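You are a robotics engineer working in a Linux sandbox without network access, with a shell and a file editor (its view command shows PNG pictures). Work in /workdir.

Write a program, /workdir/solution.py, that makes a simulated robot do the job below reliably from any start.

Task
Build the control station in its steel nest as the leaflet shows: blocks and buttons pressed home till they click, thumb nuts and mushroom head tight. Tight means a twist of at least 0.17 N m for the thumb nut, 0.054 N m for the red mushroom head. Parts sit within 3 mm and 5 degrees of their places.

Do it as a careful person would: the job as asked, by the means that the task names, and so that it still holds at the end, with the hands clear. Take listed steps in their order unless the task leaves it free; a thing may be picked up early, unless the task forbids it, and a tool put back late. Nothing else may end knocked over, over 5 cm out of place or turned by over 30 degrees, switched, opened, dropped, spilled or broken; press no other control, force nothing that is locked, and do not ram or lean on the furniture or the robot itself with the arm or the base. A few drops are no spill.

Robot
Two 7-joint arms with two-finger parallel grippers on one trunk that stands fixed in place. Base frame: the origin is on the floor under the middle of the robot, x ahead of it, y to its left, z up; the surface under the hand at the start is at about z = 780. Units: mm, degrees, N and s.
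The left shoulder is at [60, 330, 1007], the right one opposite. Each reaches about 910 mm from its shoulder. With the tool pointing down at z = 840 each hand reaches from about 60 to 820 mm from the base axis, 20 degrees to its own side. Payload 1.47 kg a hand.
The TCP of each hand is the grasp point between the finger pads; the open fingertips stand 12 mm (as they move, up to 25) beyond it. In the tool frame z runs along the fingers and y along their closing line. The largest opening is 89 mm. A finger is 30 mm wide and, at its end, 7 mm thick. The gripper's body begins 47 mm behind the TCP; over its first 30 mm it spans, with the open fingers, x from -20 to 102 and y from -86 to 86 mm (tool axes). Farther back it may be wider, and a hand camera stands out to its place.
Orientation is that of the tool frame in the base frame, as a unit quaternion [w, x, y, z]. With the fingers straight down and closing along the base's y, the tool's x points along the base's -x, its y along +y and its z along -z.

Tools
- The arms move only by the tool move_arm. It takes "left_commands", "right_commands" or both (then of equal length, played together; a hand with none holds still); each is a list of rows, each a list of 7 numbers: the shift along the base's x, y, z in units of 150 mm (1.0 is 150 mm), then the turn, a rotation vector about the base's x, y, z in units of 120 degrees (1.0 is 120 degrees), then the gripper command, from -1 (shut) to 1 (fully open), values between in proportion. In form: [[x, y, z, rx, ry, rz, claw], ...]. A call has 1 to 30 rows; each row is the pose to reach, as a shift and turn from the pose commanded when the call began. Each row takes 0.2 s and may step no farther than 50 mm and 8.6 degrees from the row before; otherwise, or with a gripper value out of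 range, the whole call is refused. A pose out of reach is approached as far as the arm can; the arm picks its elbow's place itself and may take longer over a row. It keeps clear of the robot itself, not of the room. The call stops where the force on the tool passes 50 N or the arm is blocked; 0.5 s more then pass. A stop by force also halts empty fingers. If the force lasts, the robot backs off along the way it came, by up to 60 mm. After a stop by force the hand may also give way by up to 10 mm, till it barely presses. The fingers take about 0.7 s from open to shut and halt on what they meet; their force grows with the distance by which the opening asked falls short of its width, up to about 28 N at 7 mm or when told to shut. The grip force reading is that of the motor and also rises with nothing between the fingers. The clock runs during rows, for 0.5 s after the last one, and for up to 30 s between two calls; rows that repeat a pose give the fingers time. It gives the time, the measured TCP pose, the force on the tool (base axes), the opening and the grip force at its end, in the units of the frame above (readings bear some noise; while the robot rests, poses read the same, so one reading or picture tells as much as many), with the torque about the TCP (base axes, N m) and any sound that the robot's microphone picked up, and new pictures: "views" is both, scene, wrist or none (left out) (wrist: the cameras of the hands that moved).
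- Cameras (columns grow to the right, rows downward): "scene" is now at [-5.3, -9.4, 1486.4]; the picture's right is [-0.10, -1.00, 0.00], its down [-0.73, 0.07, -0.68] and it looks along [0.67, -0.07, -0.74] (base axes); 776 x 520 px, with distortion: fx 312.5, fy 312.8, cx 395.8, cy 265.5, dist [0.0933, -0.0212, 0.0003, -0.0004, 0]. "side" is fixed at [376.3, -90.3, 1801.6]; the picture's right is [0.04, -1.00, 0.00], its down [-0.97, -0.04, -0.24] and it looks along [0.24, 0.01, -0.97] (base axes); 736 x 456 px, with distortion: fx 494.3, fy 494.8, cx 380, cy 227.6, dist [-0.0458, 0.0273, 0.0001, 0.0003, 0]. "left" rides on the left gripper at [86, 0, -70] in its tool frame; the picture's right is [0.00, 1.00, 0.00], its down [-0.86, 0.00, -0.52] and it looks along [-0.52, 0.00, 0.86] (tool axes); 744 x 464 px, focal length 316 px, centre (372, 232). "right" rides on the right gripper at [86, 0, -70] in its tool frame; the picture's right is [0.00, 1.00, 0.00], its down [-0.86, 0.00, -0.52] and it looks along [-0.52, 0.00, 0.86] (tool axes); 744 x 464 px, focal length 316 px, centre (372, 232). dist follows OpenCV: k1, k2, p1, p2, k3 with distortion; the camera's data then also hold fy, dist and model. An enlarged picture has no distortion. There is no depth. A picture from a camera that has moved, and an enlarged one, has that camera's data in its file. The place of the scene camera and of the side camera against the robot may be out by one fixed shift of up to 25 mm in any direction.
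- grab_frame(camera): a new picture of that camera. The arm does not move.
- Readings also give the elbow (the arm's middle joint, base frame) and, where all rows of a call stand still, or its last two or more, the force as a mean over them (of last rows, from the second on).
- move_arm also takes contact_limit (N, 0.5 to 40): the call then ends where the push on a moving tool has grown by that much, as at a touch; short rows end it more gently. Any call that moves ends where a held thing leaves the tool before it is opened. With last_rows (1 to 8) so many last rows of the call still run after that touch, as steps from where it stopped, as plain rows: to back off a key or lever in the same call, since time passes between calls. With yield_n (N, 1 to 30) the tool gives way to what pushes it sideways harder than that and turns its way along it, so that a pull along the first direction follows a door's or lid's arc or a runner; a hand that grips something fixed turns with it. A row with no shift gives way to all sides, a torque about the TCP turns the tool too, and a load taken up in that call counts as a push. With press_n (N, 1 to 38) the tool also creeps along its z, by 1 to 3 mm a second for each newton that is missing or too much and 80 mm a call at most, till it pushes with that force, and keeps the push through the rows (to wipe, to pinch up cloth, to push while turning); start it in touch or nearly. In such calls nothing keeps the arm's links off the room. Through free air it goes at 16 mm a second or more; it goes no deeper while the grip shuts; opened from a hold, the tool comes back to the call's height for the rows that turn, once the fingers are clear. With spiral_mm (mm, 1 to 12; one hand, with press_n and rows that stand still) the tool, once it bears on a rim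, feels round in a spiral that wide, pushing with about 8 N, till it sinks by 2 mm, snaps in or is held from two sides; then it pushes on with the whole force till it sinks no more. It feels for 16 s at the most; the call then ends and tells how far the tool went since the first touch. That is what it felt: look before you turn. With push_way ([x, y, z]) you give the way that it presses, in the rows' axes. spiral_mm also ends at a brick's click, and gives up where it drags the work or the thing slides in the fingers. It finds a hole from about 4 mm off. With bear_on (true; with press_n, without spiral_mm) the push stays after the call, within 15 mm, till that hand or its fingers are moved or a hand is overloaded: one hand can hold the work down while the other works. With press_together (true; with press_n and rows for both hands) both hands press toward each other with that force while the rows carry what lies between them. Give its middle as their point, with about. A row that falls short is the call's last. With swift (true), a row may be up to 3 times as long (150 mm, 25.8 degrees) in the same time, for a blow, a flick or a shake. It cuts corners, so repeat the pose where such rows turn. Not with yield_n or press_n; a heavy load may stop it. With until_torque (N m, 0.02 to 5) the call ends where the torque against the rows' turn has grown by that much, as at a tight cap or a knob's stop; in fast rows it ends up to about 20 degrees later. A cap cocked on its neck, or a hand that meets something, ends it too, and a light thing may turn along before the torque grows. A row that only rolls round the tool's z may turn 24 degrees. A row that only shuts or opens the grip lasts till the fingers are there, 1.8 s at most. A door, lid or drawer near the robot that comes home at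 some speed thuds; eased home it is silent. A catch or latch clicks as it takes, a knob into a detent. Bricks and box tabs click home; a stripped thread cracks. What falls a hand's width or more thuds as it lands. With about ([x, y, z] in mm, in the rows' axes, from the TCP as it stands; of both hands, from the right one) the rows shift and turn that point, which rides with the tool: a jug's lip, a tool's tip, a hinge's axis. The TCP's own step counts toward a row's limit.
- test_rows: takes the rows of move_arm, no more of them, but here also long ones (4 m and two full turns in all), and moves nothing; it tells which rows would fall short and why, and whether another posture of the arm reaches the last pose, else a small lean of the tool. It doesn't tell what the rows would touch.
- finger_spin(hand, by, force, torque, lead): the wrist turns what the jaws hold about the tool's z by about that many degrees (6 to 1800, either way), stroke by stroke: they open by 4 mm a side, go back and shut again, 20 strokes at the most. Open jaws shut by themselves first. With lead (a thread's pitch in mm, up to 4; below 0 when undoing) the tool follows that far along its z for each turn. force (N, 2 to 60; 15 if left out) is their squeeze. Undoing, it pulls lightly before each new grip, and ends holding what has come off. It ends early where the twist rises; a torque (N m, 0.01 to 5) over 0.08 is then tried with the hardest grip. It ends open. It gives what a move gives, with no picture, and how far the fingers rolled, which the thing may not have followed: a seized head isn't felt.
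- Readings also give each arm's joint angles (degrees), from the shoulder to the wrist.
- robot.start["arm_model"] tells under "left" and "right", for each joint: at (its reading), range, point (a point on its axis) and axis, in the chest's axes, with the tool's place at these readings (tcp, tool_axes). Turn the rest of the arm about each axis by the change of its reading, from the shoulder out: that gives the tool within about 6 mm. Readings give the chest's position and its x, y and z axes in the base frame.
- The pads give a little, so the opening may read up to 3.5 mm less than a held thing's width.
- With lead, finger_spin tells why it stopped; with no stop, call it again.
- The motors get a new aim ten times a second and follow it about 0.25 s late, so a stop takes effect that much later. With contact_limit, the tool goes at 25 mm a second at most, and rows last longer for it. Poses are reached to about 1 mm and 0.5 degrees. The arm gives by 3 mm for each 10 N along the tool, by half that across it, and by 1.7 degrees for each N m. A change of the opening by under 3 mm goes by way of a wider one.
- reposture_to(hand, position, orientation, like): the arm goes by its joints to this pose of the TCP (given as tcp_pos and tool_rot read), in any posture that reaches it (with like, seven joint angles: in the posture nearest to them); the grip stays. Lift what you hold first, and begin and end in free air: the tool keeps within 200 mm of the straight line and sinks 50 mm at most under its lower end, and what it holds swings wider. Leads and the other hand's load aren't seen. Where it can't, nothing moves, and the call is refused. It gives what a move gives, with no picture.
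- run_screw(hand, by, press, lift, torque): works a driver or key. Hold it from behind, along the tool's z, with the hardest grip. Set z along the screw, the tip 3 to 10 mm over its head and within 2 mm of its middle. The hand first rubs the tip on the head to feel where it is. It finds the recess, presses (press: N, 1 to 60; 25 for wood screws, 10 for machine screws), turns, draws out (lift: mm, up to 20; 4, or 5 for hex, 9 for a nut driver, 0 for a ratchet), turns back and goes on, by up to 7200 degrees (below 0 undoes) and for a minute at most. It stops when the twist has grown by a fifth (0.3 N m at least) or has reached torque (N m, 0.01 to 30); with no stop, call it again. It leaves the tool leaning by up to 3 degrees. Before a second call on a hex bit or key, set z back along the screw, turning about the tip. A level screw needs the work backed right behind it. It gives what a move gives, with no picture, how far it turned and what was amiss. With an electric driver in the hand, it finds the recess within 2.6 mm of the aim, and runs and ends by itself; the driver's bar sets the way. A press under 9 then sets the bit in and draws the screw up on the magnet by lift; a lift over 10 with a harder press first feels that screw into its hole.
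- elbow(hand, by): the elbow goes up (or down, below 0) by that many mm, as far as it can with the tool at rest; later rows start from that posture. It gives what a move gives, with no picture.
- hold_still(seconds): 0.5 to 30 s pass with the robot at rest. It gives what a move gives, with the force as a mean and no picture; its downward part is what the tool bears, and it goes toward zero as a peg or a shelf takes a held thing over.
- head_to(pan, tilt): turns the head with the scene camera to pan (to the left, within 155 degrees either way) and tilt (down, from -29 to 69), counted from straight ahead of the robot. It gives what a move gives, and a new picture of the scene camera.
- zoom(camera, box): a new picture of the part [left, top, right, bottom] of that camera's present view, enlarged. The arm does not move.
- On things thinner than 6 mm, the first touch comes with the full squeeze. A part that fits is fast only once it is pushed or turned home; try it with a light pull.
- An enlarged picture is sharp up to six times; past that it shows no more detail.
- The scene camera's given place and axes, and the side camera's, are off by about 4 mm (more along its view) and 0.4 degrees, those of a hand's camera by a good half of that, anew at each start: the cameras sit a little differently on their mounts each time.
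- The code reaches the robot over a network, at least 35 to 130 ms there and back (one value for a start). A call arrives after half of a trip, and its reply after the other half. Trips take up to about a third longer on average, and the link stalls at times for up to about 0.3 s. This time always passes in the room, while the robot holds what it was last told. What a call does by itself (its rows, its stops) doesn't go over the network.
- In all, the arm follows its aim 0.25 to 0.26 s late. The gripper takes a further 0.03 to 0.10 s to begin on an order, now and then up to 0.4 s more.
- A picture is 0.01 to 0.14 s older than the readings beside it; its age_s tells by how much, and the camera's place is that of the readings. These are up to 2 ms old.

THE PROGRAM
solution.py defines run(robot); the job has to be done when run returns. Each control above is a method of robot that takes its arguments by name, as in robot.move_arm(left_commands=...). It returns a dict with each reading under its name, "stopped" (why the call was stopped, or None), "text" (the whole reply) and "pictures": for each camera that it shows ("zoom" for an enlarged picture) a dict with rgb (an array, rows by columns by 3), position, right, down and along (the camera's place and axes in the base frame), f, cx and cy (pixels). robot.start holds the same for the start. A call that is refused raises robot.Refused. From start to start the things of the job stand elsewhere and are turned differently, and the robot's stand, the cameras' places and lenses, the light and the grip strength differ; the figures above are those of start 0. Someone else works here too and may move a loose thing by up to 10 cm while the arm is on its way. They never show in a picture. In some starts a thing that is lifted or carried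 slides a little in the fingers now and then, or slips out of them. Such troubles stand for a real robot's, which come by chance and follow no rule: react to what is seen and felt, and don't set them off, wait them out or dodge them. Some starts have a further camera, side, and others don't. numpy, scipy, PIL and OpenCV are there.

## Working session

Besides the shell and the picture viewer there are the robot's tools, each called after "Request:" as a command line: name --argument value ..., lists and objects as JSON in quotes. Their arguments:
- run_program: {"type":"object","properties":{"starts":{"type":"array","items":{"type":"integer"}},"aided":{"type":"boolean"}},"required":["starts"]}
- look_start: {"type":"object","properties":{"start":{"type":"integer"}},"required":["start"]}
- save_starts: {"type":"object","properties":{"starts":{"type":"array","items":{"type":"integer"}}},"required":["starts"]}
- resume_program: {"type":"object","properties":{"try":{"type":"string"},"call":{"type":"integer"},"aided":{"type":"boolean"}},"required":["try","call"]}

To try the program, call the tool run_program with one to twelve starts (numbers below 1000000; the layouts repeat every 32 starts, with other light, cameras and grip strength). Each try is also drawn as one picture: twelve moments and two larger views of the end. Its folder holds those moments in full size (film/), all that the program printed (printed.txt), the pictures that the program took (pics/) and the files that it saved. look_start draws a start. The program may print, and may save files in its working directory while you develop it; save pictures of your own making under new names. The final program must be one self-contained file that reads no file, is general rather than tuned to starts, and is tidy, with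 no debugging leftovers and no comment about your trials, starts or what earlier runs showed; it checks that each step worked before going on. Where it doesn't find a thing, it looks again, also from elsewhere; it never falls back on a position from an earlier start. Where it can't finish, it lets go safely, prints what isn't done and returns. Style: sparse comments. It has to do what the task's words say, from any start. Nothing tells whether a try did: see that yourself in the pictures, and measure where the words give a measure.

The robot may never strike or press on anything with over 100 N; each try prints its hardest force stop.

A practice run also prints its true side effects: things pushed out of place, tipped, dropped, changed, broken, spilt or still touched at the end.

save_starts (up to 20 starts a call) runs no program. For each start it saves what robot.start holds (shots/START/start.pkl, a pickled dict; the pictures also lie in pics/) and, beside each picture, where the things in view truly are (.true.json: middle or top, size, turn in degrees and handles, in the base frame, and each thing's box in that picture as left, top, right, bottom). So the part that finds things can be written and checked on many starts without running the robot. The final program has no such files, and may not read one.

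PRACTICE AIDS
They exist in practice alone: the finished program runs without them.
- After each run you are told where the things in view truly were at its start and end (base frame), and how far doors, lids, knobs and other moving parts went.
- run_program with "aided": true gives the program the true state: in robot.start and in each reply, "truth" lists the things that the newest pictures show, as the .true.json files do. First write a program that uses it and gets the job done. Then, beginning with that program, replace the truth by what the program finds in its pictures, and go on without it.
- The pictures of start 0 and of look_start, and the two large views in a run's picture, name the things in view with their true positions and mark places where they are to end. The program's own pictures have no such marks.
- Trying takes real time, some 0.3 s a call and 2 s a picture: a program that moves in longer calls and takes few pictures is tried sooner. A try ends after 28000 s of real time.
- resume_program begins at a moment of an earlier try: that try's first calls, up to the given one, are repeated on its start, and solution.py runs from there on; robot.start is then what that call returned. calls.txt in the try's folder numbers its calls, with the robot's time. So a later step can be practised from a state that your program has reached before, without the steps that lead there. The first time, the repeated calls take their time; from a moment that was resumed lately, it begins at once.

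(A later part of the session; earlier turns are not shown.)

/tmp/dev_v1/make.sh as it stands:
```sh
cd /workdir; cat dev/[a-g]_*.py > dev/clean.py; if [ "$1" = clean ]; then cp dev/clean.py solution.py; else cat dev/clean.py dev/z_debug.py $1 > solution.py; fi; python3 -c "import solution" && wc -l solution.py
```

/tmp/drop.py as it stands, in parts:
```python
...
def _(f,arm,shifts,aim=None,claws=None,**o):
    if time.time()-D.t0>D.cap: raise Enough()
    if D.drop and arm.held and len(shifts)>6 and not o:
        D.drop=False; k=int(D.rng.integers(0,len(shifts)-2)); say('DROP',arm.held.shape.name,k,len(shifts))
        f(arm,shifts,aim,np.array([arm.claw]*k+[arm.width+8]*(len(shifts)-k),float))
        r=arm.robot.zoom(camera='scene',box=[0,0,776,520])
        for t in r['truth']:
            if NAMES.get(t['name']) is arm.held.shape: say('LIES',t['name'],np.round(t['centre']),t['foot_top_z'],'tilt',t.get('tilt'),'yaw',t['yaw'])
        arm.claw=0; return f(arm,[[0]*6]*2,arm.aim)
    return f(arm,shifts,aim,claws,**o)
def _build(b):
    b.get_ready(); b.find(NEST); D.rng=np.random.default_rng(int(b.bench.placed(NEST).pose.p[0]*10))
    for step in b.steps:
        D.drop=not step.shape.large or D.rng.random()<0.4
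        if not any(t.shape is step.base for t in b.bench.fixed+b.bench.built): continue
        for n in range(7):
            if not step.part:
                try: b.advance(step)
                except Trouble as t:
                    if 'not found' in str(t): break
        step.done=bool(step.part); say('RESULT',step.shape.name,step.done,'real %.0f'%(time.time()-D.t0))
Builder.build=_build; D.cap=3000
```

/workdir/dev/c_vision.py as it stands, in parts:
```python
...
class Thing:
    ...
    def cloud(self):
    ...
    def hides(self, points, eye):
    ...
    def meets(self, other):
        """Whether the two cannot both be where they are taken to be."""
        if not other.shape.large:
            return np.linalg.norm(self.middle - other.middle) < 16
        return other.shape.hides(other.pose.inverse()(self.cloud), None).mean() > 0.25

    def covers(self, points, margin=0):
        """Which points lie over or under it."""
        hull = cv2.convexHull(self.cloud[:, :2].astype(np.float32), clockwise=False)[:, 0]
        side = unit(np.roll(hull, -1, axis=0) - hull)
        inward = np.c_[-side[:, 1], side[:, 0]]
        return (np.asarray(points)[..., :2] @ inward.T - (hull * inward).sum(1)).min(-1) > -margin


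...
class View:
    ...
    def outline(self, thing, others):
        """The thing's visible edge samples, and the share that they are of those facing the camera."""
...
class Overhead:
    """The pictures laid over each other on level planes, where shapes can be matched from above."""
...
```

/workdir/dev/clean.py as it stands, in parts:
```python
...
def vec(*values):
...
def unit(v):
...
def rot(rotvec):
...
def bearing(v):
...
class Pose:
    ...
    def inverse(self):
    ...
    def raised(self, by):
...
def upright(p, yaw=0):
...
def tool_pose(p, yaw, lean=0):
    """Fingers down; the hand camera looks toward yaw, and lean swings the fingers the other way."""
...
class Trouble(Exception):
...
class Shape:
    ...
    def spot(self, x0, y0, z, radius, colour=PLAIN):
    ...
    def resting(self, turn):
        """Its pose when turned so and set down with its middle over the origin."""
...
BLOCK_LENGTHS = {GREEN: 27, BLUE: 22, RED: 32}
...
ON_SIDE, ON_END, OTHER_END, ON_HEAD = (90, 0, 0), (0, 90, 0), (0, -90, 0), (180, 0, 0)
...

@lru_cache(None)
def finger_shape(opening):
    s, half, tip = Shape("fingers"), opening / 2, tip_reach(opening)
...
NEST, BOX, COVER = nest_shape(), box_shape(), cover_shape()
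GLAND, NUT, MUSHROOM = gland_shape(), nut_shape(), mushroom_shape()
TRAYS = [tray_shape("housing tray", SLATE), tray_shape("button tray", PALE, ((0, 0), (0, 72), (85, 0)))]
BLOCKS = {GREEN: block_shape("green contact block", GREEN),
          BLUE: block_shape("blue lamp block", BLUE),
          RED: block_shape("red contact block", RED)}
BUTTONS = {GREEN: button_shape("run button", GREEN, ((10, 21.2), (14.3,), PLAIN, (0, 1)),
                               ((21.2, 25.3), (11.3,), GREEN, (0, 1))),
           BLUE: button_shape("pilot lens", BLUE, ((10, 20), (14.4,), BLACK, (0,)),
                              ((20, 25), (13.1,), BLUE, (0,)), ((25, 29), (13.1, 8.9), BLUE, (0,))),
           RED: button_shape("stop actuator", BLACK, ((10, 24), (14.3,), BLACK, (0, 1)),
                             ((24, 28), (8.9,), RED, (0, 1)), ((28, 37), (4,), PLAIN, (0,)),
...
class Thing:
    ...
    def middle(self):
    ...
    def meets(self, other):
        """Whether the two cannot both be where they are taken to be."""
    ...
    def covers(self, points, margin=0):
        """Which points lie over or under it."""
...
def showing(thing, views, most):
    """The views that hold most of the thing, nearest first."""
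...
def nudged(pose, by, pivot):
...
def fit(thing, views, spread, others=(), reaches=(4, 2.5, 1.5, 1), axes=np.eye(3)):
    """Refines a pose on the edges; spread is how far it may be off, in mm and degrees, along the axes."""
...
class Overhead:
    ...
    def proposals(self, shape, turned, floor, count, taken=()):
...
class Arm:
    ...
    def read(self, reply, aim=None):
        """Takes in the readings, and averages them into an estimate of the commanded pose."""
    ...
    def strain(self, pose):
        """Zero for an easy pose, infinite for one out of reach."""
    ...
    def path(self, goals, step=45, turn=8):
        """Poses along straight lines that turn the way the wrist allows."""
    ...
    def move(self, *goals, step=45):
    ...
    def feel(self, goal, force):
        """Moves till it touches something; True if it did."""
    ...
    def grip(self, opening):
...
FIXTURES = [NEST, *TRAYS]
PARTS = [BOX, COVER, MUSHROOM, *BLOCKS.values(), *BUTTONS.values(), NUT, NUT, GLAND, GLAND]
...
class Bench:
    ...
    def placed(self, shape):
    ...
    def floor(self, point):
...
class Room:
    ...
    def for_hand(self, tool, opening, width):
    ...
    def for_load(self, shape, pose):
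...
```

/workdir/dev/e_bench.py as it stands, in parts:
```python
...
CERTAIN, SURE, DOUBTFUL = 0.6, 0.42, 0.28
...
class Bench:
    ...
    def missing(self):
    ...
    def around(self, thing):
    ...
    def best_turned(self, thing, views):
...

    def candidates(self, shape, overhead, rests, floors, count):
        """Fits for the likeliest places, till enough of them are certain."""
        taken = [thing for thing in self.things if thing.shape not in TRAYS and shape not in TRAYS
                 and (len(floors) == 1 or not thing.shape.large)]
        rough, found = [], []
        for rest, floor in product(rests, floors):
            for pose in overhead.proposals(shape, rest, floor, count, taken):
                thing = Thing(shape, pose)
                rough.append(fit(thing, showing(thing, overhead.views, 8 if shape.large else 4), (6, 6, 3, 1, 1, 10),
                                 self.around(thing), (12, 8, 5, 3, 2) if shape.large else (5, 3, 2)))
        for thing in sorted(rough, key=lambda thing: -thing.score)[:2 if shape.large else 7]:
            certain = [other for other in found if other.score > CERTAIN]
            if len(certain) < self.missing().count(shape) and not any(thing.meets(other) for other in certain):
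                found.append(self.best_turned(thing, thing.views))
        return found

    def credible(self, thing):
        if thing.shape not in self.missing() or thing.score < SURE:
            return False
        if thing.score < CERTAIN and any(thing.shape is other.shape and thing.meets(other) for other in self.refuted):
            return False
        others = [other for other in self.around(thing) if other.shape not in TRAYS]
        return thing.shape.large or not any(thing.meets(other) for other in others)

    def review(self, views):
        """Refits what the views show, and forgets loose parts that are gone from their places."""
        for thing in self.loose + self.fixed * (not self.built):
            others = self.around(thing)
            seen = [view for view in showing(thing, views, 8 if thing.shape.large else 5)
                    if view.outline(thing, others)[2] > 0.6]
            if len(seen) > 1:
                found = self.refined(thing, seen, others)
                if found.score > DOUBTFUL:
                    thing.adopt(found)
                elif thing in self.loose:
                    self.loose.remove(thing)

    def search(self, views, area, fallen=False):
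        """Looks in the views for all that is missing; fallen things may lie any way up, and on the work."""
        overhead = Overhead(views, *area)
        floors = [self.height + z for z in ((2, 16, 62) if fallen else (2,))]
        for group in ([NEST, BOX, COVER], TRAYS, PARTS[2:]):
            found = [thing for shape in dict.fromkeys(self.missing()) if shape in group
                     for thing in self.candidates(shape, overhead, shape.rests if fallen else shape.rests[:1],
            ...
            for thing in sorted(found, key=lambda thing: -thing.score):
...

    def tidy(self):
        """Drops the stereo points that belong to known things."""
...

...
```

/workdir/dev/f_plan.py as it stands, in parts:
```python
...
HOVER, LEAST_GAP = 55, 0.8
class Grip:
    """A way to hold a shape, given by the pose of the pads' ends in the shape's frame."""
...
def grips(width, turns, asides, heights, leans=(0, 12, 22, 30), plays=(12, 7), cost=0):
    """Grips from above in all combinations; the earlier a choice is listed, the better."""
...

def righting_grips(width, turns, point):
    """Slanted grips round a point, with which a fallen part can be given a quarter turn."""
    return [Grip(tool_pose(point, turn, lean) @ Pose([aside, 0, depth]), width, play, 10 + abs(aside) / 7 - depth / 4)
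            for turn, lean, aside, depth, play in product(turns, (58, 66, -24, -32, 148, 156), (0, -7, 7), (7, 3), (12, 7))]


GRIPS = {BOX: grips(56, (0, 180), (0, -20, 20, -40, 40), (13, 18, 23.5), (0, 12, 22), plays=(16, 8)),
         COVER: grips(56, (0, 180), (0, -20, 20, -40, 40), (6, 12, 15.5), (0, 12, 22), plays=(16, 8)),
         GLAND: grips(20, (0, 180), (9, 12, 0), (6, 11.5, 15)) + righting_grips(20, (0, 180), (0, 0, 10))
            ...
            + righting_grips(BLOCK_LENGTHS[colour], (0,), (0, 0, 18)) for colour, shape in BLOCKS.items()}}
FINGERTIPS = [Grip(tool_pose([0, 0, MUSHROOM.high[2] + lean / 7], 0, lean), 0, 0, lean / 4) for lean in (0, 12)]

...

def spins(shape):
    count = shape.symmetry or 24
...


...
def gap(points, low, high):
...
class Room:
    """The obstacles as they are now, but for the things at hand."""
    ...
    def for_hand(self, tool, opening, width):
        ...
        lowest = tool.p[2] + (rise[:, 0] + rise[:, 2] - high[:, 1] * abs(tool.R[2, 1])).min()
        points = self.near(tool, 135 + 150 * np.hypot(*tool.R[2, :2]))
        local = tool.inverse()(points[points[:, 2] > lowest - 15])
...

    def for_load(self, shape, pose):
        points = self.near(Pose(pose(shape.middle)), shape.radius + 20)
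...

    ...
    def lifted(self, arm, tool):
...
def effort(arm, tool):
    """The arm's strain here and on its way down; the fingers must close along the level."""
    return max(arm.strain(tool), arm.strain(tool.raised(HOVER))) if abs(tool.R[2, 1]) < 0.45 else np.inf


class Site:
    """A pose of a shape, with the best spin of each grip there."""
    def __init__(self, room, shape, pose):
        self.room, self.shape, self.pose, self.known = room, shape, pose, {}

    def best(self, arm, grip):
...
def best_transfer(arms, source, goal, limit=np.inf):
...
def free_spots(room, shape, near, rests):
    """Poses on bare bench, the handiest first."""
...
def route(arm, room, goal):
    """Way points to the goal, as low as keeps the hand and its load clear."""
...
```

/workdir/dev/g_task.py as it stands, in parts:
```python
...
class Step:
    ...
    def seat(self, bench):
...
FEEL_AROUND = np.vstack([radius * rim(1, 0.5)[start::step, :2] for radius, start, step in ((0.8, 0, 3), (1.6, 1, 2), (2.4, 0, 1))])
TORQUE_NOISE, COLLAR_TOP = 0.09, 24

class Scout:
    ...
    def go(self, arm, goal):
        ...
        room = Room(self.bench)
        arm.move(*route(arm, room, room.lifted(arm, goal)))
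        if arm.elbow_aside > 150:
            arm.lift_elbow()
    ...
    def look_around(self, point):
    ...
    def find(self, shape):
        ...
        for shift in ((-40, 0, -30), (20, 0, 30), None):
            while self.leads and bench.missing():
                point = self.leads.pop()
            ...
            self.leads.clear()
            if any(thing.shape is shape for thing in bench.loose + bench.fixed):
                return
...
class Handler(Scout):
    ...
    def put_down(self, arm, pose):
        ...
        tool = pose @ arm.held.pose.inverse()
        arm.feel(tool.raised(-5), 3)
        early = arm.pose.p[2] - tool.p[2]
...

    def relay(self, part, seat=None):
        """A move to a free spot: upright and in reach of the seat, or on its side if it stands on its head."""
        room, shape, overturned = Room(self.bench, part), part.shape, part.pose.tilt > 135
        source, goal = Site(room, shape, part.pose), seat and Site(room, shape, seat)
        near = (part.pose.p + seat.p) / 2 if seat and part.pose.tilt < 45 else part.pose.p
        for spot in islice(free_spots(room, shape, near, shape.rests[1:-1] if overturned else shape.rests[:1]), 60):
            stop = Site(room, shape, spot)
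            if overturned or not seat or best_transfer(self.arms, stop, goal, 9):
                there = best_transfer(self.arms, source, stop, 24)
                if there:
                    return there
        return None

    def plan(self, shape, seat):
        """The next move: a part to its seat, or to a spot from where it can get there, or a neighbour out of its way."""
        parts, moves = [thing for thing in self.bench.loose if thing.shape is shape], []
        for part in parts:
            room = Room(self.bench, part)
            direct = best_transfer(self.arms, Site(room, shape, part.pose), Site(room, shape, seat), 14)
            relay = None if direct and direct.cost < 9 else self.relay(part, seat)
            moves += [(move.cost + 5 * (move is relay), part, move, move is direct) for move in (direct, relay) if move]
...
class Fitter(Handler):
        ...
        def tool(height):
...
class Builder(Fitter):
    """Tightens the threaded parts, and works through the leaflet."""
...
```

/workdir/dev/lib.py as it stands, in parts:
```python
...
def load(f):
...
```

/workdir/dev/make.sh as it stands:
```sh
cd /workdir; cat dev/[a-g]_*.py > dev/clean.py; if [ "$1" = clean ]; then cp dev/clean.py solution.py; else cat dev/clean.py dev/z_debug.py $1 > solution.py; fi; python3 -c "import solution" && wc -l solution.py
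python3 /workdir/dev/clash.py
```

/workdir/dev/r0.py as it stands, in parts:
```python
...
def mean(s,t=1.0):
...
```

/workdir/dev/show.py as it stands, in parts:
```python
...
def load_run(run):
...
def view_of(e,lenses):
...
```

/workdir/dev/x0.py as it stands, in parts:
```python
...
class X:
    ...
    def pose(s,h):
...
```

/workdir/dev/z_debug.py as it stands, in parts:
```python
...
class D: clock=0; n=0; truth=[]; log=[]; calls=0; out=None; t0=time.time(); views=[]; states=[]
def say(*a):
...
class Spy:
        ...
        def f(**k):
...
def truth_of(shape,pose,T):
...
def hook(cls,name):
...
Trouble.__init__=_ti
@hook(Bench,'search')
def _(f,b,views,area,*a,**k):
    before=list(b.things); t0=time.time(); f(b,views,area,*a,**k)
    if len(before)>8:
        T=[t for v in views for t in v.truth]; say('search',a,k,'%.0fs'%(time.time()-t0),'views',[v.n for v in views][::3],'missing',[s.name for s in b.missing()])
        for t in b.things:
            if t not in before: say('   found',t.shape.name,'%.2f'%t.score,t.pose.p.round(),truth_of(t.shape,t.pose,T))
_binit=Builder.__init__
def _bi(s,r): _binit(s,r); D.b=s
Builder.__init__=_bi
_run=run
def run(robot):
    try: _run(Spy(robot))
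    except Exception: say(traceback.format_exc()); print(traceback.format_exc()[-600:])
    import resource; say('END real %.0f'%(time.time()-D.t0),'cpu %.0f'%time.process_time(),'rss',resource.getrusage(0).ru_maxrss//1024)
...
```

```bash
cd /workdir; cp -r dev dev_061; python3 - <<'E'
p='dev/f_plan.py'; s=open(p).read()
old=s[s.index("def righting_grips"):s.index("GRIPS = {BOX")]
new='''def righting_grips(width, turns, point):
    """Grips round a point: slanted to give a fallen part a quarter turn, or square to move it as it lies."""
    slanted, square = (58, 66, -24, -32, 148, 156), (90, -90, 102, -78, 114, -66)
    return [Grip(tool_pose(point, turn, lean) @ Pose([aside, 0, depth]), width, play, 10 + abs(aside) / 7 - depth / 4)
            for turn, lean, aside, depth, play in product(turns, slanted + square, (0, -7, 7), (7, 3), (12, 7))]


'''
s=s.replace(old,new)
s=s.replace('''    """The arm's strain here and on its way down; the fingers must close along the level."""
    return max(arm.strain(tool), arm.strain(tool.raised(HOVER))) if abs(tool.R[2, 1]) < 0.45 else np.inf
''','''    """The arm's strain here and on its way down; the fingers must point downward and close along the level."""
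    if abs(tool.R[2, 1]) > 0.45 or tool.R[2, 2] > -0.3:
        return np.inf
    return max(arm.strain(tool), arm.strain(tool.raised(HOVER)))
''')
open(p,'w').write(s)
p='dev/g_task.py'; s=open(p).read()
old=s[s.index("    def relay"):s.index("    def plan")]
new='''    def relay(self, part, seat=None):
        """A move to a free spot: upright and in reach of the seat, or else lying so that it can be stood up."""
        room, shape, tilt = Room(self.bench, part), part.shape, part.pose.tilt
        source, goal = Site(room, shape, part.pose), seat and Site(room, shape, seat)
        near = (part.pose.p + seat.p) / 2 if seat else part.pose.p
        if tilt > 45:
            near = vec(450, *part.pose.p[1:])
        lying = [rest for rest in shape.rests if abs(rest[2, 2]) < 0.5]
        stands, beds = ([Site(room, shape, spot) for spot in islice(free_spots(room, shape, near, rests), most)]
                        for rests, most in ((shape.rests[:1], 60), (lying, 90 * (tilt > 45))))
        for stops, ends, limit in ((stands * bool(tilt < 135), [goal], 9), (beds, stands[:16], 16)):
            for stop in stops:
                there = best_transfer(self.arms, source, stop, 24)
                if there and (not seat or any(best_transfer(self.arms, stop, end, limit) for end in ends)):
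                    return there
        return None

'''
s=s.replace(old,new); open(p,'w').write(s)
E
cat > /tmp/pl.py <<'E'
import sys; sys.path.insert(0,'/workdir/dev')
from lib import *
SH={s.name:s for s in PARTS+FIXTURES}
class R: 
    start=pickle.load(open(sorted(glob.glob('/workdir/shots/*/start.pkl'))[0],'rb'))
def builder(run,k):
    log,mounts,bench,states=pickle.load(open(f'/workdir/runs/{run}/views.pkl','rb'))
    st=[s for s in states if s[0]<=k][-1]
    b=Builder(R); be=b.bench; be.clutter,be.bare,be.height=bench[1:4]
    be.fixed,be.loose,be.built=[[Thing(SH[n],Pose(p,R)) for n,p,R in g] for g in st[2]]
    return b,SH[st[1]]
def chain(b,shape):
    step=[s for s in b.steps if s.shape is shape][0]; seat=step.seat(b.bench).raised(step.thread); out=[]
    for i in range(6):
        t0=time.time()
        try: part,t,direct=b.plan(shape,seat)
        except Trouble as e: out.append('FAIL %.0fs'%(time.time()-t0)); break
        out.append('%s%s c%.0f %.0fs'%('' if part.shape is shape else 'nb ','DIRECT' if direct else '%s t%.0f'%(t.goal.p[:2].round(),t.goal.tilt),t.cost,time.time()-t0))
        if direct: break
        part.pose=t.goal
    return ' -> '.join(out)
if __name__=='__main__':
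    for run,k in (('061_start43',243),('061_start44',164),('061_start44',299),('061_start43',609),('061_start46',480)):
        b,shape=builder(run,k); print(run,k,shape.name,chain(b,shape),flush=True)
E
timeout 550 python3 /tmp/pl.py
```

```text
061_start43 243 red contact block [570. 122.] t90 c10 2s -> [570. 140.] t0 c14 3s -> DIRECT c1 0s
061_start44 164 green contact block [510. 172.] t90 c10 7s -> [510. 190.] t0 c14 3s -> DIRECT c1 0s
061_start44 299 red contact block FAIL 2s
061_start43 609 run button [ 357. -100.] t90 c8 48s -> [ 370. -100.] t0 c12 18s -> DIRECT c1 0s
061_start46 480 red contact block [ 360. -190.] t0 c14 2s -> DIRECT c1 0s
```

```bash
cd /workdir; cat > /tmp/pl2.py <<'E'
import sys; sys.path.insert(0,'/tmp')
from pl import *
rng=np.random.default_rng(int(sys.argv[1])); T0=time.time()
runs=['060_start32','060_start33','060_start36','060_start37','060_start38','060_start40','059_start34','059_start35','059_start39','059_start41','059_start47']
while time.time()-T0<float(sys.argv[2]):
    run=rng.choice(runs); states=pickle.load(open(f'/workdir/runs/{run}/views.pkl','rb'))[3]
    st=states[rng.integers(len(states))]
    if 'block' not in st[1] and (st[1] in('box','cover') or rng.random()<0.7): continue
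    b,shape=builder(run,st[0]); part=[t for t in b.bench.loose if t.shape is shape][0]
    for t in [t for t in b.bench.loose if t.shape is shape][1:]: b.bench.loose.remove(t)
    seat=b.bench.placed(NEST).pose.p; room=Room(b.bench,part)
    for _ in range(100):
        p=part.pose.p+(seat-part.pose.p)*rng.random()+rng.normal(0,25,3); k=rng.choice(np.arange(1,len(shape.rests)),p=unit(vec(*[4,1,1][:len(shape.rests)-1])**.5)**2)
        pose=upright([*p[:2],b.bench.floor(p)],rng.random()*360)@shape.resting(shape.rests[k])
        if room.for_load(shape,pose)>1.5 and not b.bench.placed(NEST).covers(p): break
    part.pose=pose
    print(run[-2:],shape.name[:9],part.middle.round(),'rest',k,'top %.0f'%bearing(pose.R[:,2]),'gap %.0f:'%room.for_load(shape,pose),chain(b,shape),flush=True)
E
export OMP_NUM_THREADS=1 OPENBLAS_NUM_THREADS=1; timeout 330 python3 /tmp/pl2.py 1 170 > /tmp/o1 2>&1 & timeout 330 python3 /tmp/pl2.py 2 170 > /tmp/o2 2>&1; wait; cat /tmp/o1 /tmp/o2 | sed 's/\. /,/g; s/\.\]/]/g; s/  */ /g'
```

```text
40 gland [569,266,796] rest 2 top -33 gap 29: [400,280] t90 c9 27s -> [400,290] t90 c8 35s -> [400,290] t90 c8 34s -> [400,290] t90 c8 33s -> [400,290] t90 c8 34s -> [400,290] t90 c8 33s
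41 blue lamp [ 513,-226, 795] rest 1 top 66 gap 3: FAIL 2s
36 thumb nut [515, -5,792] rest 1 top -129 gap 2: FAIL 12s
40 green con [456, 77,793] rest 1 top 56 gap 21: [370, 90] t0 c12 3s -> DIRECT c1 0s
```

```bash
cd /workdir; python3 - <<'E'
p='dev/f_plan.py'; s=open(p).read()
old=s[s.index("def righting_grips"):s.index("FINGERTIPS =")]
new='''def righting_grips(width, turns, point):
    """Grips round a point: slanted to give a fallen part a quarter turn, or square to move it as it lies."""
    slanted, square = (58, 66, -24, -32, 148, 156), (90, -90, 112, -68)
    return [Grip(tool_pose(point, turn, lean) @ Pose([aside, 0, depth]), width, play, 10 + abs(aside) / 7 - depth / 4)
            for turn, lean, aside, depth, play in product(turns, slanted + square, (0, -7, 7), (7, 3), (12, 7))]


def endwise_grips(shape):
    """Grips on the top and the foot of a fallen part."""
    length, sides = shape.high[2], (0, 90) if shape.symmetry else (0,)
    frames = [upright([0, 0, length / 2], side) @ Pose(R=rot(ON_SIDE)) for side in sides]
    return [Grip(frame @ tool_pose([aside, 0, -depth], turn, lean), length, 8, 12 + abs(aside) / 7 - depth / 4)
            for frame, turn, lean, aside, depth in product(frames, (0, 180), (0, 22), (0, -9, 9), (6, 2, -2))]


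GRIPS = {BOX: grips(56, (0, 180), (0, -20, 20, -40, 40), (13, 18, 23.5), (0, 12, 22), plays=(16, 8)),
         COVER: grips(56, (0, 180), (0, -20, 20, -40, 40), (6, 12, 15.5), (0, 12, 22), plays=(16, 8)),
         GLAND: grips(20, (0, 180), (9, 12, 0), (6, 11.5, 15)) + righting_grips(20, (0, 180), (0, 0, 10))
         + grips(32, (90, 270), (0, -8, 8), (6, 11.5), cost=14),
         NUT: grips(24, (0,), (0, -7, 7), (5, 8, 11.5)) + righting_grips(24, (0,), (0, 0, 10)) + endwise_grips(NUT),
         MUSHROOM: grips(40, (0,), (0, -7, 7), (7, 11.5)) + righting_grips(40, (0,), (0, 0, 13)),
         **{shape: grips(29, (0,), (0, -8, 8), (13.5, 16, 9)) + righting_grips(29, (0,), (0, 0, 16))
            + endwise_grips(shape) for shape in BUTTONS.values()},
         **{shape: grips(20, (90,), (0, -6, 6, -12, 12), (16, 21, 25)) + righting_grips(20, (90,), (0, 0, 18))
            + grips(BLOCK_LENGTHS[colour], (0,), (0, -8, 8), (16, 21, 25), cost=1) + endwise_grips(shape)
            + righting_grips(BLOCK_LENGTHS[colour], (0,), (0, 0, 18)) for colour, shape in BLOCKS.items()}}
'''
s=s.replace(old,new)
s=s.replace('''        self.room, self.shape, self.pose, self.known = room, shape, pose, {}
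''','''        self.room, self.shape, self.pose, self.known = room, shape, pose, {}
''')
s=s.replace('''def spins(shape):''','''@lru_cache(None)
def spins(shape):''')
open(p,'w').write(s)

p='dev/g_task.py'; s=open(p).read()
old=s[s.index("    def relay"):s.index("    def plan")]
new='''    def relay(self, part, seat=None):
        """A move to a free spot: upright and in reach of the seat, or else lying so that it can be stood up."""
        def sites(rests, most):
            return [Site(room, shape, spot) for spot in islice(free_spots(room, shape, near, rests), most)]

        room, shape, fallen = Room(self.bench, part), part.shape, part.pose.tilt > 45
        near = vec(450, part.pose.p[1]) if fallen else (part.pose.p + seat.p) / 2 if seat else part.pose.p
        source, stands, stops = Site(room, shape, part.pose), sites(shape.rests[:1], 30 if fallen else 60), []
        if part.pose.tilt < 135:
            stops += product(stands, [[Site(room, shape, seat)] if seat and not fallen else []])
        if fallen:
            stops += product(sites([rest for rest in shape.rests if abs(rest[2, 2]) < 0.5], 72), [stands[:12]])
        for stop, onward in stops:
            there = best_transfer(self.arms, source, stop, 24)
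            if there and (not onward or any(best_transfer(self.arms, stop, site, 9 + 7 * fallen) for site in onward)):
                return there
        return None

'''
s=s.replace(old,new)
old=s[s.index("            while self.leads and bench.missing():"):s.index("            if any(thing.shape is shape for thing in bench.loose + bench.fixed)")]
new='''            guesses = []
            while self.leads and bench.missing():
                point = self.leads.pop()
                views = self.look_around(point)
                bench.review(views)
                for fallen in (False, True):
                    guesses += bench.search(views, (point[:2] - 170, point[:2] + 170), fallen, CERTAIN)
            bench.admit(guesses, SURE)
            self.leads.clear()
'''
s=s.replace(old,new)
s=s.replace('''        arm.move(*route(arm, room, room.lifted(arm, goal)))
''','''        arm.move(*route(arm, room, room.lifted(arm, goal)), step=20 if arm.held else 45)
''')
open(p,'w').write(s)

p='dev/e_bench.py'; s=open(p).read()
s=s.replace('''                found.append(self.best_turned(thing, thing.views))
        return found
''','''                found.append(self.best_turned(thing, thing.views))
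                sunk = found[-1].cloud[:, 2].min() < self.floor(thing.middle) - 2.5
                found[-1].score -= 0.15 * (sunk and not found[-1].level)
        return found
''')
s=s.replace('''        if thing.shape not in self.missing() or thing.score < SURE:
            return False
        if thing.score < CERTAIN''','''        if thing.score < CERTAIN''')
s=s.replace('''    def review(self, views):''','''    def admit(self, found, least):
        for thing in sorted(found, key=lambda thing: -thing.score):
            if thing.score > least and thing.shape in self.missing() and thing not in self.things and self.credible(thing):
                (self.fixed if thing.shape in FIXTURES else self.loose).append(thing)
        self.tidy()

    def review(self, views):''')
old=s[s.index("    def search"):s.index("    def tidy")]
new='''    def search(self, views, area, fallen=False, least=SURE):
        """Looks for all that is missing, and gives the candidates; fallen things lie any way up, also on the work."""
        overhead, found = Overhead(views, *area), []
        floors = [self.height + z for z in ((2, 16, 62) if fallen else (2,))]
        for group in ([NEST, BOX, COVER], TRAYS, PARTS[2:]):
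            found += [thing for shape in dict.fromkeys(self.missing()) if shape in group
                      for thing in self.candidates(shape, overhead, shape.rests if fallen else shape.rests[:1],
                                                   floors, 2 if shape.large else 3 if fallen else 16)]
            self.admit(found, least)
        return found

'''
s=s.replace(old,new); open(p,'w').write(s)

p='dev/c_vision.py'; s=open(p).read()
s=s.replace('''        return other.shape.hides(other.pose.inverse()(self.cloud), None).mean() > 0.25
''','''        core = 0.75 * self.cloud + 0.25 * self.middle
        return other.shape.hides(other.pose.inverse()(core), None).mean() > 0.1
''')
open(p,'w').write(s)
p='dev/z_debug.py'; s=open(p).read()
old=s[s.index("@hook(Bench,'search')"):s.index("_binit=")]
new='''@hook(Bench,'search')
def _(f,b,views,area,*a,**k):
    t0=time.time(); D.T=[t for v in views for t in v.truth]; m=b.missing(); r=f(b,views,area,*a,**k)
    if 0<len(m)<8: say('search',a,k,'%.0fs'%(time.time()-t0),'views',[v.n for v in views][::3],np.round(area[0])+170,'missing',[s.name for s in b.missing()])
    return r
@hook(Bench,'admit')
def _(f,b,found,least):
    before=list(b.things); f(b,found,least)
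    for t in b.things:
        if t not in before and len(before)>8: say('   found',t.shape.name,'%.2f'%t.score,t.pose.p.round(),truth_of(t.shape,t.pose,D.T))
'''
s=s.replace(old,new); open(p,'w').write(s)
E
cat > /tmp/se.py <<'E'
import sys,re; sys.path.insert(0,'/tmp')
from pl import *
from show import load_run,view_of
for run,c,name in (('42',336,'red contact block'),('43',336,'gland'),('43',547,'thumb nut'),('43',609,'run button'),('44',299,'red contact block'),('44',310,'red contact block'),('44',686,'gland'),('46',589,'gland'),('45',653,'red contact block')):
    run='061_start'+run; log,lenses,_=load_run(run)
    line=[l for l in open(f'/workdir/runs/{run}/log.txt') if ' c%d] search'%c in l][0]; n=int(re.search(r'views \[(\d+)',line)[1])
    views=[view_of(log[i-1],lenses) for i in range(n,n+4)]; T=[t for v in views for t in v.truth]
    states=pickle.load(open(f'/workdir/runs/{run}/views.pkl','rb'))[3]; k=[s[0] for s in states if s[0]>=c][0]
    b,_=builder(run,k); be=b.bench; part=[t for t in be.loose if t.shape.name==name][-1]; be.loose.remove(part); p=part.middle
    t0=time.time(); g=[]
    for fallen in (False,True): g+=be.search(views,(p[:2]-170,p[:2]+170),fallen,CERTAIN)
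    n0=len(be.loose); be.admit(g,SURE); print(run,c,name,'was',p.round(),'%.0fs'%(time.time()-t0),'missing',[s.name for s in be.missing()])
    for t in sorted(g,key=lambda t:-t.score)[:2]: print('    ',t in be.loose,t.shape.name,'%.2f'%t.score,t.middle.round(),truth_of(t.shape,t.pose,T),flush=True)
E
export OMP_NUM_THREADS=1 OPENBLAS_NUM_THREADS=1; timeout 260 python3 /tmp/pl2.py 1 170 > /tmp/o1 2>&1 & timeout 260 python3 /tmp/se.py > /tmp/o2 2>&1; wait; cat /tmp/o1 /tmp/o2 | sed 's/\. /,/g; s/\.\]/]/g; s/  */ /g'
```

```text
40 gland [569,266,796] rest 2 top -33 gap 29: [400,270] t0 c15 1s -> FAIL 52s
39 gland [632,273,796] rest 1 top -136 gap 100: [430,270] t90 c9 5s -> [430,280] t0 c15 3s -> DIRECT c1 0s
061_start42 336 red contact block was [507,139,790] 7s missing ['red contact block']
 False red contact block 0.61 [496,204,796] err xy [-315.7 233.2] foot -0.4 yaw -69.5 tilt 90.0/90
 False red contact block 0.47 [537,142,797] err xy [-275.4 171.4] foot -0.4 yaw 18.6 tilt 180.0/90
061_start43 336 gland was [361, 65,795] 5s missing ['gland']
 False gland 0.63 [388, 44,796] err xy [-355.5 3.8] foot -0.1 yaw -176.6 tilt 90.0/0
 False gland 0.49 [394, 59,795] err xy [-348.9 19.5] foot -1.3 yaw -58.1 tilt 82.3/0
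061_start43 547 thumb nut was [547,169,785] 5s missing []
 True thumb nut 0.56 [548,168,788] err xy [-0.4 -0.6] foot -0.1 yaw 0.0 tilt 180.0/180
 False thumb nut 0.38 [547,169,785] err xy [-0.6 -0.5] foot -3.6 yaw 0.0 tilt 2.1/180
061_start43 609 run button was [283,-12,794] 5s missing []
 True run button 0.47 [283,-12,794] err xy [0.5 0.4] foot 2.9 yaw 0.0 tilt 90.0/91
 False run button 0.47 [283,-12,794] err xy [0.5 0.4] foot 2.9 yaw 0.0 tilt 90.0/91
061_start44 299 red contact block was [510, 4,796] 16s missing []
 True red contact block 0.52 [510, 4,796] err xy [1, 0.3] foot 2.7 yaw 28.8 tilt 95.4/90
 False red contact block 0.52 [510, 4,796] err xy [1.1 0.1] foot -1.4 yaw -5.4 tilt 95.3/90
061_start44 310 red contact block was [476,108,793] 15s missing []
 False red contact block 0.56 [503,108,791] err xy [ -6.2 104,] foot -6.7 yaw -0.5 tilt 178.8/90
 True red contact block 0.52 [509, 5,796] err xy [0.4 0.6] foot 3.1 yaw 48.6 tilt 96.5/90
061_start44 686 gland was [530,107,791] 18s missing ['gland']
 False gland 0.51 [376, 77,790] err xy [-187.1 13,] foot -19.3 yaw 6.6 tilt 0.0/177
 False gland 0.48 [535, 80,796] err xy [-28, 16.2] foot -19.3 yaw -87.1 tilt 90.0/177
061_start46 589 gland was [579, 62,797] 7s missing ['gland']
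 False gland 0.61 [543, 35,796] err xy [-19.2 9.3] foot -19.2 yaw -32.7 tilt 90.0/3
 False gland 0.58 [547, 33,790] err xy [-14.8 7.1] foot -19.2 yaw 105.6 tilt 0.0/3
061_start45 653 red contact block was [ 499,-301, 794] 13s missing ['green contact block']
 True red contact block 0.65 [ 499,-301, 794] err xy [0.3 0.8] foot 0.2 yaw -0.6 tilt 90.0/90
 False green contact block 0.28 [ 504,-296, 802] err xy [ 34.6 -300,] foot -9.8 yaw -62.4 tilt 180.0/71
```

```bash
cd /workdir; python3 - <<'E'
p='dev/e_bench.py'; s=open(p).read()
old=s[s.index("    def candidates"):s.index("    def review")]
new='''    def has_room(self, thing):
        return thing.shape.large or not any(thing.meets(other) for other in self.around(thing) if other.shape not in TRAYS)

    def candidates(self, shape, overhead, rests, floors, count):
        """Fits for the likeliest places, till enough of them are certain."""
        rough, found = [], []
        for rest, floor in product(rests, floors):
            taken = [thing for thing in self.things if thing.shape not in TRAYS and shape not in TRAYS
                     and (floor == floors[0] or not thing.shape.large)]
            for pose in overhead.proposals(shape, rest, floor, count, taken):
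                thing = Thing(shape, pose)
                rough.append(fit(thing, showing(thing, overhead.views, 8 if shape.large else 4), (6, 6, 3, 1, 1, 10),
                                 self.around(thing), (12, 8, 5, 3, 2) if shape.large else (5, 3, 2)))
        for thing in sorted(filter(self.has_room, rough), key=lambda thing: -thing.score)[:2 if shape.large else 7]:
            certain = [other for other in found if other.score > CERTAIN and self.has_room(other)]
            if len(certain) < self.missing().count(shape) and not any(thing.meets(other) for other in certain):
                thing = self.best_turned(thing, thing.views)
                if not thing.level and thing.cloud[:, 2].min() < self.floor(thing.middle) - 2.5:
                    thing.score -= 0.15
                found.append(thing)
        return found

    def admit(self, found, least):
        for thing in sorted(found, key=lambda thing: -thing.score):
            refuted = any(thing.shape is other.shape and thing.meets(other) for other in self.refuted)
            wanted = thing.shape in self.missing() and thing not in self.things
            if wanted and thing.score > (CERTAIN if refuted else least) and self.has_room(thing):
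                (self.fixed if thing.shape in FIXTURES else self.loose).append(thing)
        self.tidy()

'''
s=s.replace(old,new); open(p,'w').write(s)
p='/tmp/pl.py'; s=open(p).read()
s=s.replace("if s.shape is shape][0]; seat","if s.shape is shape][sum(t.shape is shape for t in b.bench.built)]; seat")
s=s.replace("        try: part,t,direct=b.plan(shape,seat)","        signal.alarm(50)\n        try: part,t,direct=b.plan(shape,seat); signal.alarm(0)")
s=s.replace("except Trouble as e: out.append('FAIL","except Trouble as e: signal.alarm(0); out.append('FAIL")
s=s.replace("class R: ","import signal\ndef _al(*a): raise Trouble('slow')\nsignal.signal(signal.SIGALRM,_al)\nclass R: ")
open(p,'w').write(s)
E
cat > /tmp/pr.py <<'E'
import sys; sys.path.insert(0,'/tmp')
from pl import *
import cProfile,pstats
b,shape=builder('061_start43',609)
cProfile.run('print(chain(b,shape))','/tmp/prof'); pstats.Stats('/tmp/prof').sort_stats('cumtime').print_stats(14)
E
export OMP_NUM_THREADS=1 OPENBLAS_NUM_THREADS=1; timeout 130 python3 /tmp/pl2.py 1 70 > /tmp/o1 2>&1 & timeout 130 python3 /tmp/pr.py > /tmp/o2 2>&1; wait; cat /tmp/o1 /tmp/o2 | sed 's/\. /,/g; s/\.\]/]/g; s/  */ /g' | grep .
```

```text
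40 gland [569,266,796] rest 2 top -33 gap 29: [400,270] t0 c15 1s -> DIRECT c1 0s
39 gland [632,273,796] rest 1 top -136 gap 100: [430,270] t90 c9 5s -> [430,280] t0 c15 3s -> DIRECT c1 0s
40 thumb nut [538,280,792] rest 1 top -161 gap 100: FAIL 50s
37 blue lamp [ 546,-362, 795] rest 1 top 9 gap 100: [ 410,-380] t0 c13 1s -> DIRECT c1 0s
41 thumb nut [675,129,792] rest 1 top -81 gap 100: FAIL 50s
[ 357,-100] t90 c8 45s -> [ 370,-100] t0 c12 19s -> DIRECT c1 0s
Tue Dec 22 12:58:07 2026 /tmp/prof
 7729072 function calls (7727303 primitive calls) in 64.178 seconds
 Ordered by: cumulative time
 List reduced from 187 to 14 due to restriction <14>
 ncalls tottime percall cumtime percall filename:lineno(function)
 1 0.000 0.000 64.178 64.178 {built-in method builtins.exec}
 1 0.000 0.000 64.178 64.178 <string>:1(<module>)
 1 0.000 0.000 64.178 64.178 /tmp/pl.py:15(chain)
 3 0.001 0.000 64.177 21.392 /workdir/dev/g_task.py:260(plan)
 36 0.061 0.002 64.079 1.780 /workdir/dev/f_plan.py:150(best_transfer)
 20328 0.160 0.000 64.014 0.003 /workdir/dev/f_plan.py:132(best)
 12006 0.041 0.000 59.908 0.005 /workdir/dev/f_plan.py:111(crowding)
 13736 4.267 0.000 59.857 0.004 /workdir/dev/f_plan.py:89(for_hand)
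 2 0.000 0.000 49.988 24.994 /workdir/dev/g_task.py:242(relay)
13737/11972 0.022 0.000 27.906 0.002 {built-in method builtins.any}
 13736 0.035 0.000 23.646 0.002 /workdir/dev/e_bench.py:33(floor)
 54944 0.043 0.000 23.588 0.000 /workdir/dev/e_bench.py:34(<genexpr>)
 27472 0.447 0.000 23.545 0.001 /workdir/dev/c_vision.py:69(covers)
 27472 17.990 0.001 17.990 0.001 {convexHull}
```

```bash
cd /workdir; python3 - <<'E'
p='dev/c_vision.py'; s=open(p).read()
s=s.replace('''        hull = cv2.convexHull(self.cloud[:, :2].astype(np.float32), clockwise=False)[:, 0]
''','''        outline = self.pose(self.shape.corners) if self.shape.large else self.cloud
        hull = cv2.convexHull(outline[:, :2].astype(np.float32), clockwise=False)[:, 0]
''')
open(p,'w').write(s)
p='dev/f_plan.py'; s=open(p).read()
old=s[s.index("        points = self.near(tool, 135"):s.index("    def for_load")]
new='''        over_floor = lowest - self.bench.floor(tool.p)
        if over_floor < LEAST_GAP:
            return over_floor
        points = self.near(tool, 135 + 150 * np.hypot(*tool.R[2, :2]))
        local = tool.inverse()(points[points[:, 2] > lowest - 15])
        local[:, 1] = abs(local[:, 1])
        slim = (local[:, 0] < 30) & (local[:, 0] > -30) & (local[:, 1] < high[0, 1] + 25)
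        return min(gap(local[slim | (local[:, 2] < -15)], low, high), over_floor, 15)

'''
s=s.replace(old,new); open(p,'w').write(s)
p='dev/g_task.py'; s=open(p).read()
s=s.replace("site, 9 + 7 * fallen)","site, 20 if fallen else 9)"); open(p,'w').write(s)
E
export OMP_NUM_THREADS=1 OPENBLAS_NUM_THREADS=1; timeout 230 python3 /tmp/pl2.py 1 150 > /tmp/o1 2>&1 & timeout 230 python3 /tmp/pl2.py 2 150 > /tmp/o2 2>&1; wait; cat /tmp/o1 /tmp/o2 | sed 's/\. /,/g; s/\.\]/]/g; s/  */ /g' | grep .
```

```text
40 gland [569,266,796] rest 2 top -33 gap 29: [400,270] t0 c15 1s -> DIRECT c1 0s
39 gland [632,273,796] rest 1 top -136 gap 100: [430,270] t90 c9 1s -> [430,280] t0 c15 1s -> DIRECT c1 0s
40 thumb nut [538,280,792] rest 1 top -161 gap 100: FAIL 50s
37 blue lamp [ 546,-362, 795] rest 1 top 9 gap 100: [ 410,-380] t0 c13 0s -> DIRECT c1 0s
41 thumb nut [675,129,792] rest 1 top -81 gap 100: FAIL 50s
40 thumb nut [718, -1,792] rest 1 top 65 gap 100: FAIL 50s
41 blue lamp [ 513,-226, 795] rest 1 top 66 gap 3: [ 392,-240] t90 c14 0s -> [ 410,-240] t0 c13 0s -> DIRECT c1 0s
36 thumb nut [515, -5,792] rest 1 top -129 gap 2: FAIL 50s
40 green con [456, 77,793] rest 1 top 56 gap 21: [370, 90] t0 c12 1s -> DIRECT c1 0s
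39 thumb nut [544, 83,792] rest 1 top 159 gap 100: FAIL 50s
32 red conta [ 720,-193, 803] rest 3 top -149 gap 5: nb [ 860,-320] t0 c9 2s -> [ 430,-172] t90 c14 1s -> [ 440,-160] t0 c11 1s -> DIRECT c2 0s
38 gland [645,388,800] rest 1 top 107 gap 17: [380,440] t90 c10 1s -> [380,460] t0 c15 1s -> DIRECT c1 0s
41 green con [693,-53,797] rest 1 top -123 gap 12: [410, 10] t0 c11 1s -> DIRECT c1 0s
35 blue lamp [515, 8,791] rest 1 top 151 gap 5: [372, 40] t90 c15 1s -> [390, 50] t0 c12 1s -> DIRECT c1 0s
47 stop actu [468, 53,794] rest 1 top 62 gap 24: [420,159] t90 c10 11s -> [430,150] t0 c11 8s -> DIRECT c1 0s
32 gland [711,285,801] rest 1 top 102 gap 5: nb [430,290] t0 c1 0s -> [450,120] t0 c15 0s -> DIRECT c2 0s
32 thumb nut [ 650,-185, 797] rest 1 top -33 gap 5: FAIL 29s
```

```bash
cd /workdir; python3 - <<'E'
p='dev/f_plan.py'; s=open(p).read()
s=s.replace('''         NUT: grips(24, (0,), (0, -7, 7), (5, 8, 11.5)) + righting_grips(24, (0,), (0, 0, 10)) + endwise_grips(NUT),
''','''         NUT: grips(24, (0,), (0, -7, 7), (5, 8, 11.5)) + endwise_grips(NUT)
         + righting_grips(24, (0,), (0, 0, 12)) + righting_grips(24, (0,), (0, 0, 4)),
''')
open(p,'w').write(s)
p='dev/g_task.py'; s=open(p).read()
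s=s.replace('''            return [Site(room, shape, spot) for spot in islice(free_spots(room, shape, near, rests), most)]
''','''            spots = islice(free_spots(room, shape, near, rests), most)
            return [Site(room, shape, spot.raised(FINGER_OVERHANG * fallen)) for spot in spots]
''')
s=s.replace("TORQUE_NOISE, COLLAR_TOP = 0.09, 24","TORQUE_NOISE, COLLAR_TOP, FINGER_OVERHANG = 0.09, 24, 4")
s=s.replace("arm.feel(tool.raised(-5), 3)","arm.feel(tool.raised(-5 - FINGER_OVERHANG), 3)")
open(p,'w').write(s)
E
sed -i "s/if 'block' not in st\[1\] and (st\[1\] in('box','cover') or rng.random()<0.7): continue/if not re.search(sys.argv[3],st[1]): continue/; s/^import sys;/import sys,re;/" /tmp/pl2.py
export OMP_NUM_THREADS=1 OPENBLAS_NUM_THREADS=1; timeout 200 python3 /tmp/pl2.py 1 120 nut > /tmp/o1 2>&1 & timeout 200 python3 /tmp/pl2.py 2 120 'mush|lens|run' > /tmp/o2 2>&1; wait; cat /tmp/o1 /tmp/o2 | sed 's/\. /,/g; s/\.\]/]/g; s/  */ /g' | grep .
```

```text
33 thumb nut [658, -3,792] rest 1 top 75 gap 21: DIRECT c12 4s
40 thumb nut [516,245,788] rest 2 top -36 gap 22: [410,278] t90 c15 7s -> DIRECT c10 8s
34 thumb nut [ 631,-137, 792] rest 1 top 53 gap 14: [ 422,-130] t90 c9 8s -> DIRECT c10 9s
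40 thumb nut [555,216,792] rest 1 top 106 gap 7: DIRECT c11 3s
33 thumb nut [ 709,-179, 792] rest 1 top 121 gap 20: DIRECT c12 4s
47 thumb nut [634,167,792] rest 1 top -99 gap 7: [440,158] t90 c12 14s -> DIRECT c10 13s
32 thumb nut [ 727,-180, 797] rest 1 top 65 gap 2: [ 432,-190] t90 c14 3s -> DIRECT c10 2s
35 thumb nut [705,-61,792] rest 1 top 59 gap 16: [392, 40] t90 c11 6s -> DIRECT c11 10s
32 thumb nut [553,-82,793] rest 1 top 132 gap 100: DIRECT c11 5s
32 thumb nut [ 679,-187, 797] rest 1 top 8 gap 9: [ 432,-190] t90 c10 3s -> DIRECT c10 2s
41 thumb nut [634,148,792] rest 1 top 85 gap 100: DIRECT c11 4s
40 thumb nut [547,232,788] rest 2 top -157 gap 16: [410,278] t90 c15 7s -> DIRECT c10 9s
38 mushroom [617,-42,804] rest 1 top 163 gap 2: DIRECT c10 4s
37 pilot len [757,-10,794] rest 1 top -19 gap 100: [436, 30] t90 c10 4s -> [450, 30] t0 c9 5s -> DIRECT c1 0s
41 pilot len [740, 64,794] rest 1 top -69 gap 16: [416, 50] t90 c11 3s -> [450, 50] t0 c9 8s -> DIRECT c1 0s
40 mushroom [479,-46,804] rest 1 top 131 gap 13: DIRECT c10 3s
40 mushroom [555,-12,804] rest 1 top -23 gap 21: DIRECT c9 0s
36 pilot len [679, 34,794] rest 1 top 133 gap 100: [580, 90] t0 c10 5s -> DIRECT c1 0s
34 pilot len [ 521,-191, 798] rest 1 top -102 gap 7: [ 410,-140] t0 c16 2s -> DIRECT c1 0s
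33 mushroom [ 593,-144, 804] rest 1 top -35 gap 4: DIRECT c10 2s
32 mushroom [ 724,-240, 805] rest 1 top -20 gap 25: [ 429,-240] t90 c8 2s -> DIRECT c9 0s
41 pilot len [729,110,794] rest 1 top 38 gap 100: [416, 50] t90 c10 4s -> [450, 50] t0 c9 9s -> DIRECT c1 0s
47 pilot len [635, -5,794] rest 1 top 174 gap 6: [376, 0] t90 c10 7s -> [390, -0] t0 c10 7s -> DIRECT c1 0s
36 mushroom [ 585,-186, 795] rest 2 top -103 gap 100: [ 349,-200] t90 c13 3s -> DIRECT c9 0s
41 mushroom [631,-77,804] rest 1 top 87 gap 100: DIRECT c8 0s
41 mushroom [607,-84,804] rest 1 top -33 gap 100: DIRECT c9 0s
35 pilot len [643, 77,794] rest 1 top -69 gap 2: [386, 50] t90 c12 5s -> [400, 50] t0 c9 5s -> DIRECT c1 0s
47 run butto [ 470,-125, 798] rest 1 top 146 gap 10: [ 357,-150] t90 c10 6s -> [ 370,-160] t0 c9 3s -> DIRECT c1 0s
36 pilot len [617, 0,795] rest 2 top -51 gap 100: [580,104] t90 c11 8s -> [580, 90] t0 c9 10s -> DIRECT c1 0s
38 mushroom [643,-50,804] rest 1 top 148 gap 9: DIRECT c10 3s
35 pilot len [711, 20,794] rest 1 top -39 gap 100: [386, 50] t90 c9 5s -> [400, 50] t0 c9 6s -> DIRECT c1 0s
```

```bash
cd /workdir; python3 - <<'E'
p='dev/g_task.py'; s=open(p).read()
s=s.replace('''            direct = best_transfer(self.arms, Site(room, shape, part.pose), Site(room, shape, seat), 14)
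''','''            ends = Site(room, shape, part.pose), Site(room, shape, seat)
            direct = best_transfer(self.arms, *ends, 14) if part.pose.tilt < 45 else None
''')
open(p,'w').write(s)
p='/tmp/drop.py'; s=open(p).read()
old=s[s.index("        f(arm,shifts,aim,np.array"):s.index("        r=arm.robot.zoom")]
new='''        n=min(len(shifts),k+2); w=arm.width; held=arm.held
        if D.rng.random()<0.45 and not held.shape.large:
            f(arm,shifts[:n]); say('TIP'); arm.held=None
            g=min((nudged(arm.aim,np.r_[0,0,15,a*arm.aim.R[:,1]],arm.aim([0,0,20])) for a in (-50,50)),key=arm.strain)
            if arm.strain(g)<np.inf and Room(D.b.bench).for_hand(g,w+8,w)>8: arm.move(g)
            arm.grip(w+8); arm.held=held
        else: f(arm,shifts[:n],None,np.array([arm.claw]*k+[w+8]*(n-k),float))
'''
s=s.replace(old,new).replace("D.cap=3000","D.cap=2700").replace("D.drop=not step.shape.large or D.rng.random()<0.4","D.drop=D.rng.random()<(0.15 if step.shape.large else 0.35 if step.shape is GLAND else 0.65)")
s=s.replace("say('LIES'","np.linalg.norm(t['centre']-arm.pose.p)<250 and say('LIES'")
s+='''
_sc=Builder.stand_clear
def _s(b): D.cap+=300; _sc(b)
Builder.stand_clear=_s
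'''
open(p,'w').write(s)
p='dev/z_debug.py'; s=open(p).read()
s=s.replace("print(traceback.format_exc()[-600:])","print(traceback.format_exc()[-150:])"); open(p,'w').write(s)
E
export OMP_NUM_THREADS=1; timeout 100 python3 /tmp/pl2.py 1 30 nut | sed 's/\. /,/g; s/\.\]/]/g; s/  */ /g' & timeout 100 python3 /tmp/pl2.py 2 30 mush | sed 's/\. /,/g; s/\.\]/]/g; s/  */ /g'; wait; sh dev/make.sh /tmp/drop.py
```

```text
33 thumb nut [658, -3,792] rest 1 top 75 gap 21: [400,-60] t0 c13 3s -> DIRECT c0 0s
40 thumb nut [516,245,788] rest 2 top -36 gap 22: [410,278] t90 c15 6s -> [410,280] t0 c12 5s -> DIRECT c0 0s
34 thumb nut [ 631,-137, 792] rest 1 top 53 gap 14: [ 422,-130] t90 c9 10s -> [ 440,-120] t0 c11 6s -> DIRECT c0 0s
38 mushroom [617,-42,804] rest 1 top 163 gap 2: [440, 60] t0 c13 3s -> DIRECT c0 0s
35 mushroom [497, 12,799] rest 1 top 72 gap 6: [369, 40] t90 c10 8s -> [400, 50] t0 c10 3s -> DIRECT c0 0s
38 mushroom [ 640,-125, 804] rest 1 top -102 gap 4: [ 360,-140] t0 c11 1s -> DIRECT c0 0s
33 mushroom [ 593,-144, 804] rest 1 top -35 gap 4: [380,-60] t0 c11 2s -> DIRECT c0 0s
32 mushroom [ 724,-240, 805] rest 1 top -20 gap 25: [ 429,-240] t90 c8 2s -> [ 450,-240] t0 c10 0s -> DIRECT c2 0s
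38 mushroom [640,-84,804] rest 1 top 12 gap 18: [369, 40] t90 c8 6s -> [440, 60] t0 c10 3s -> DIRECT c0 0s
2108 solution.py
twice: ['run']
undefined: set()
```

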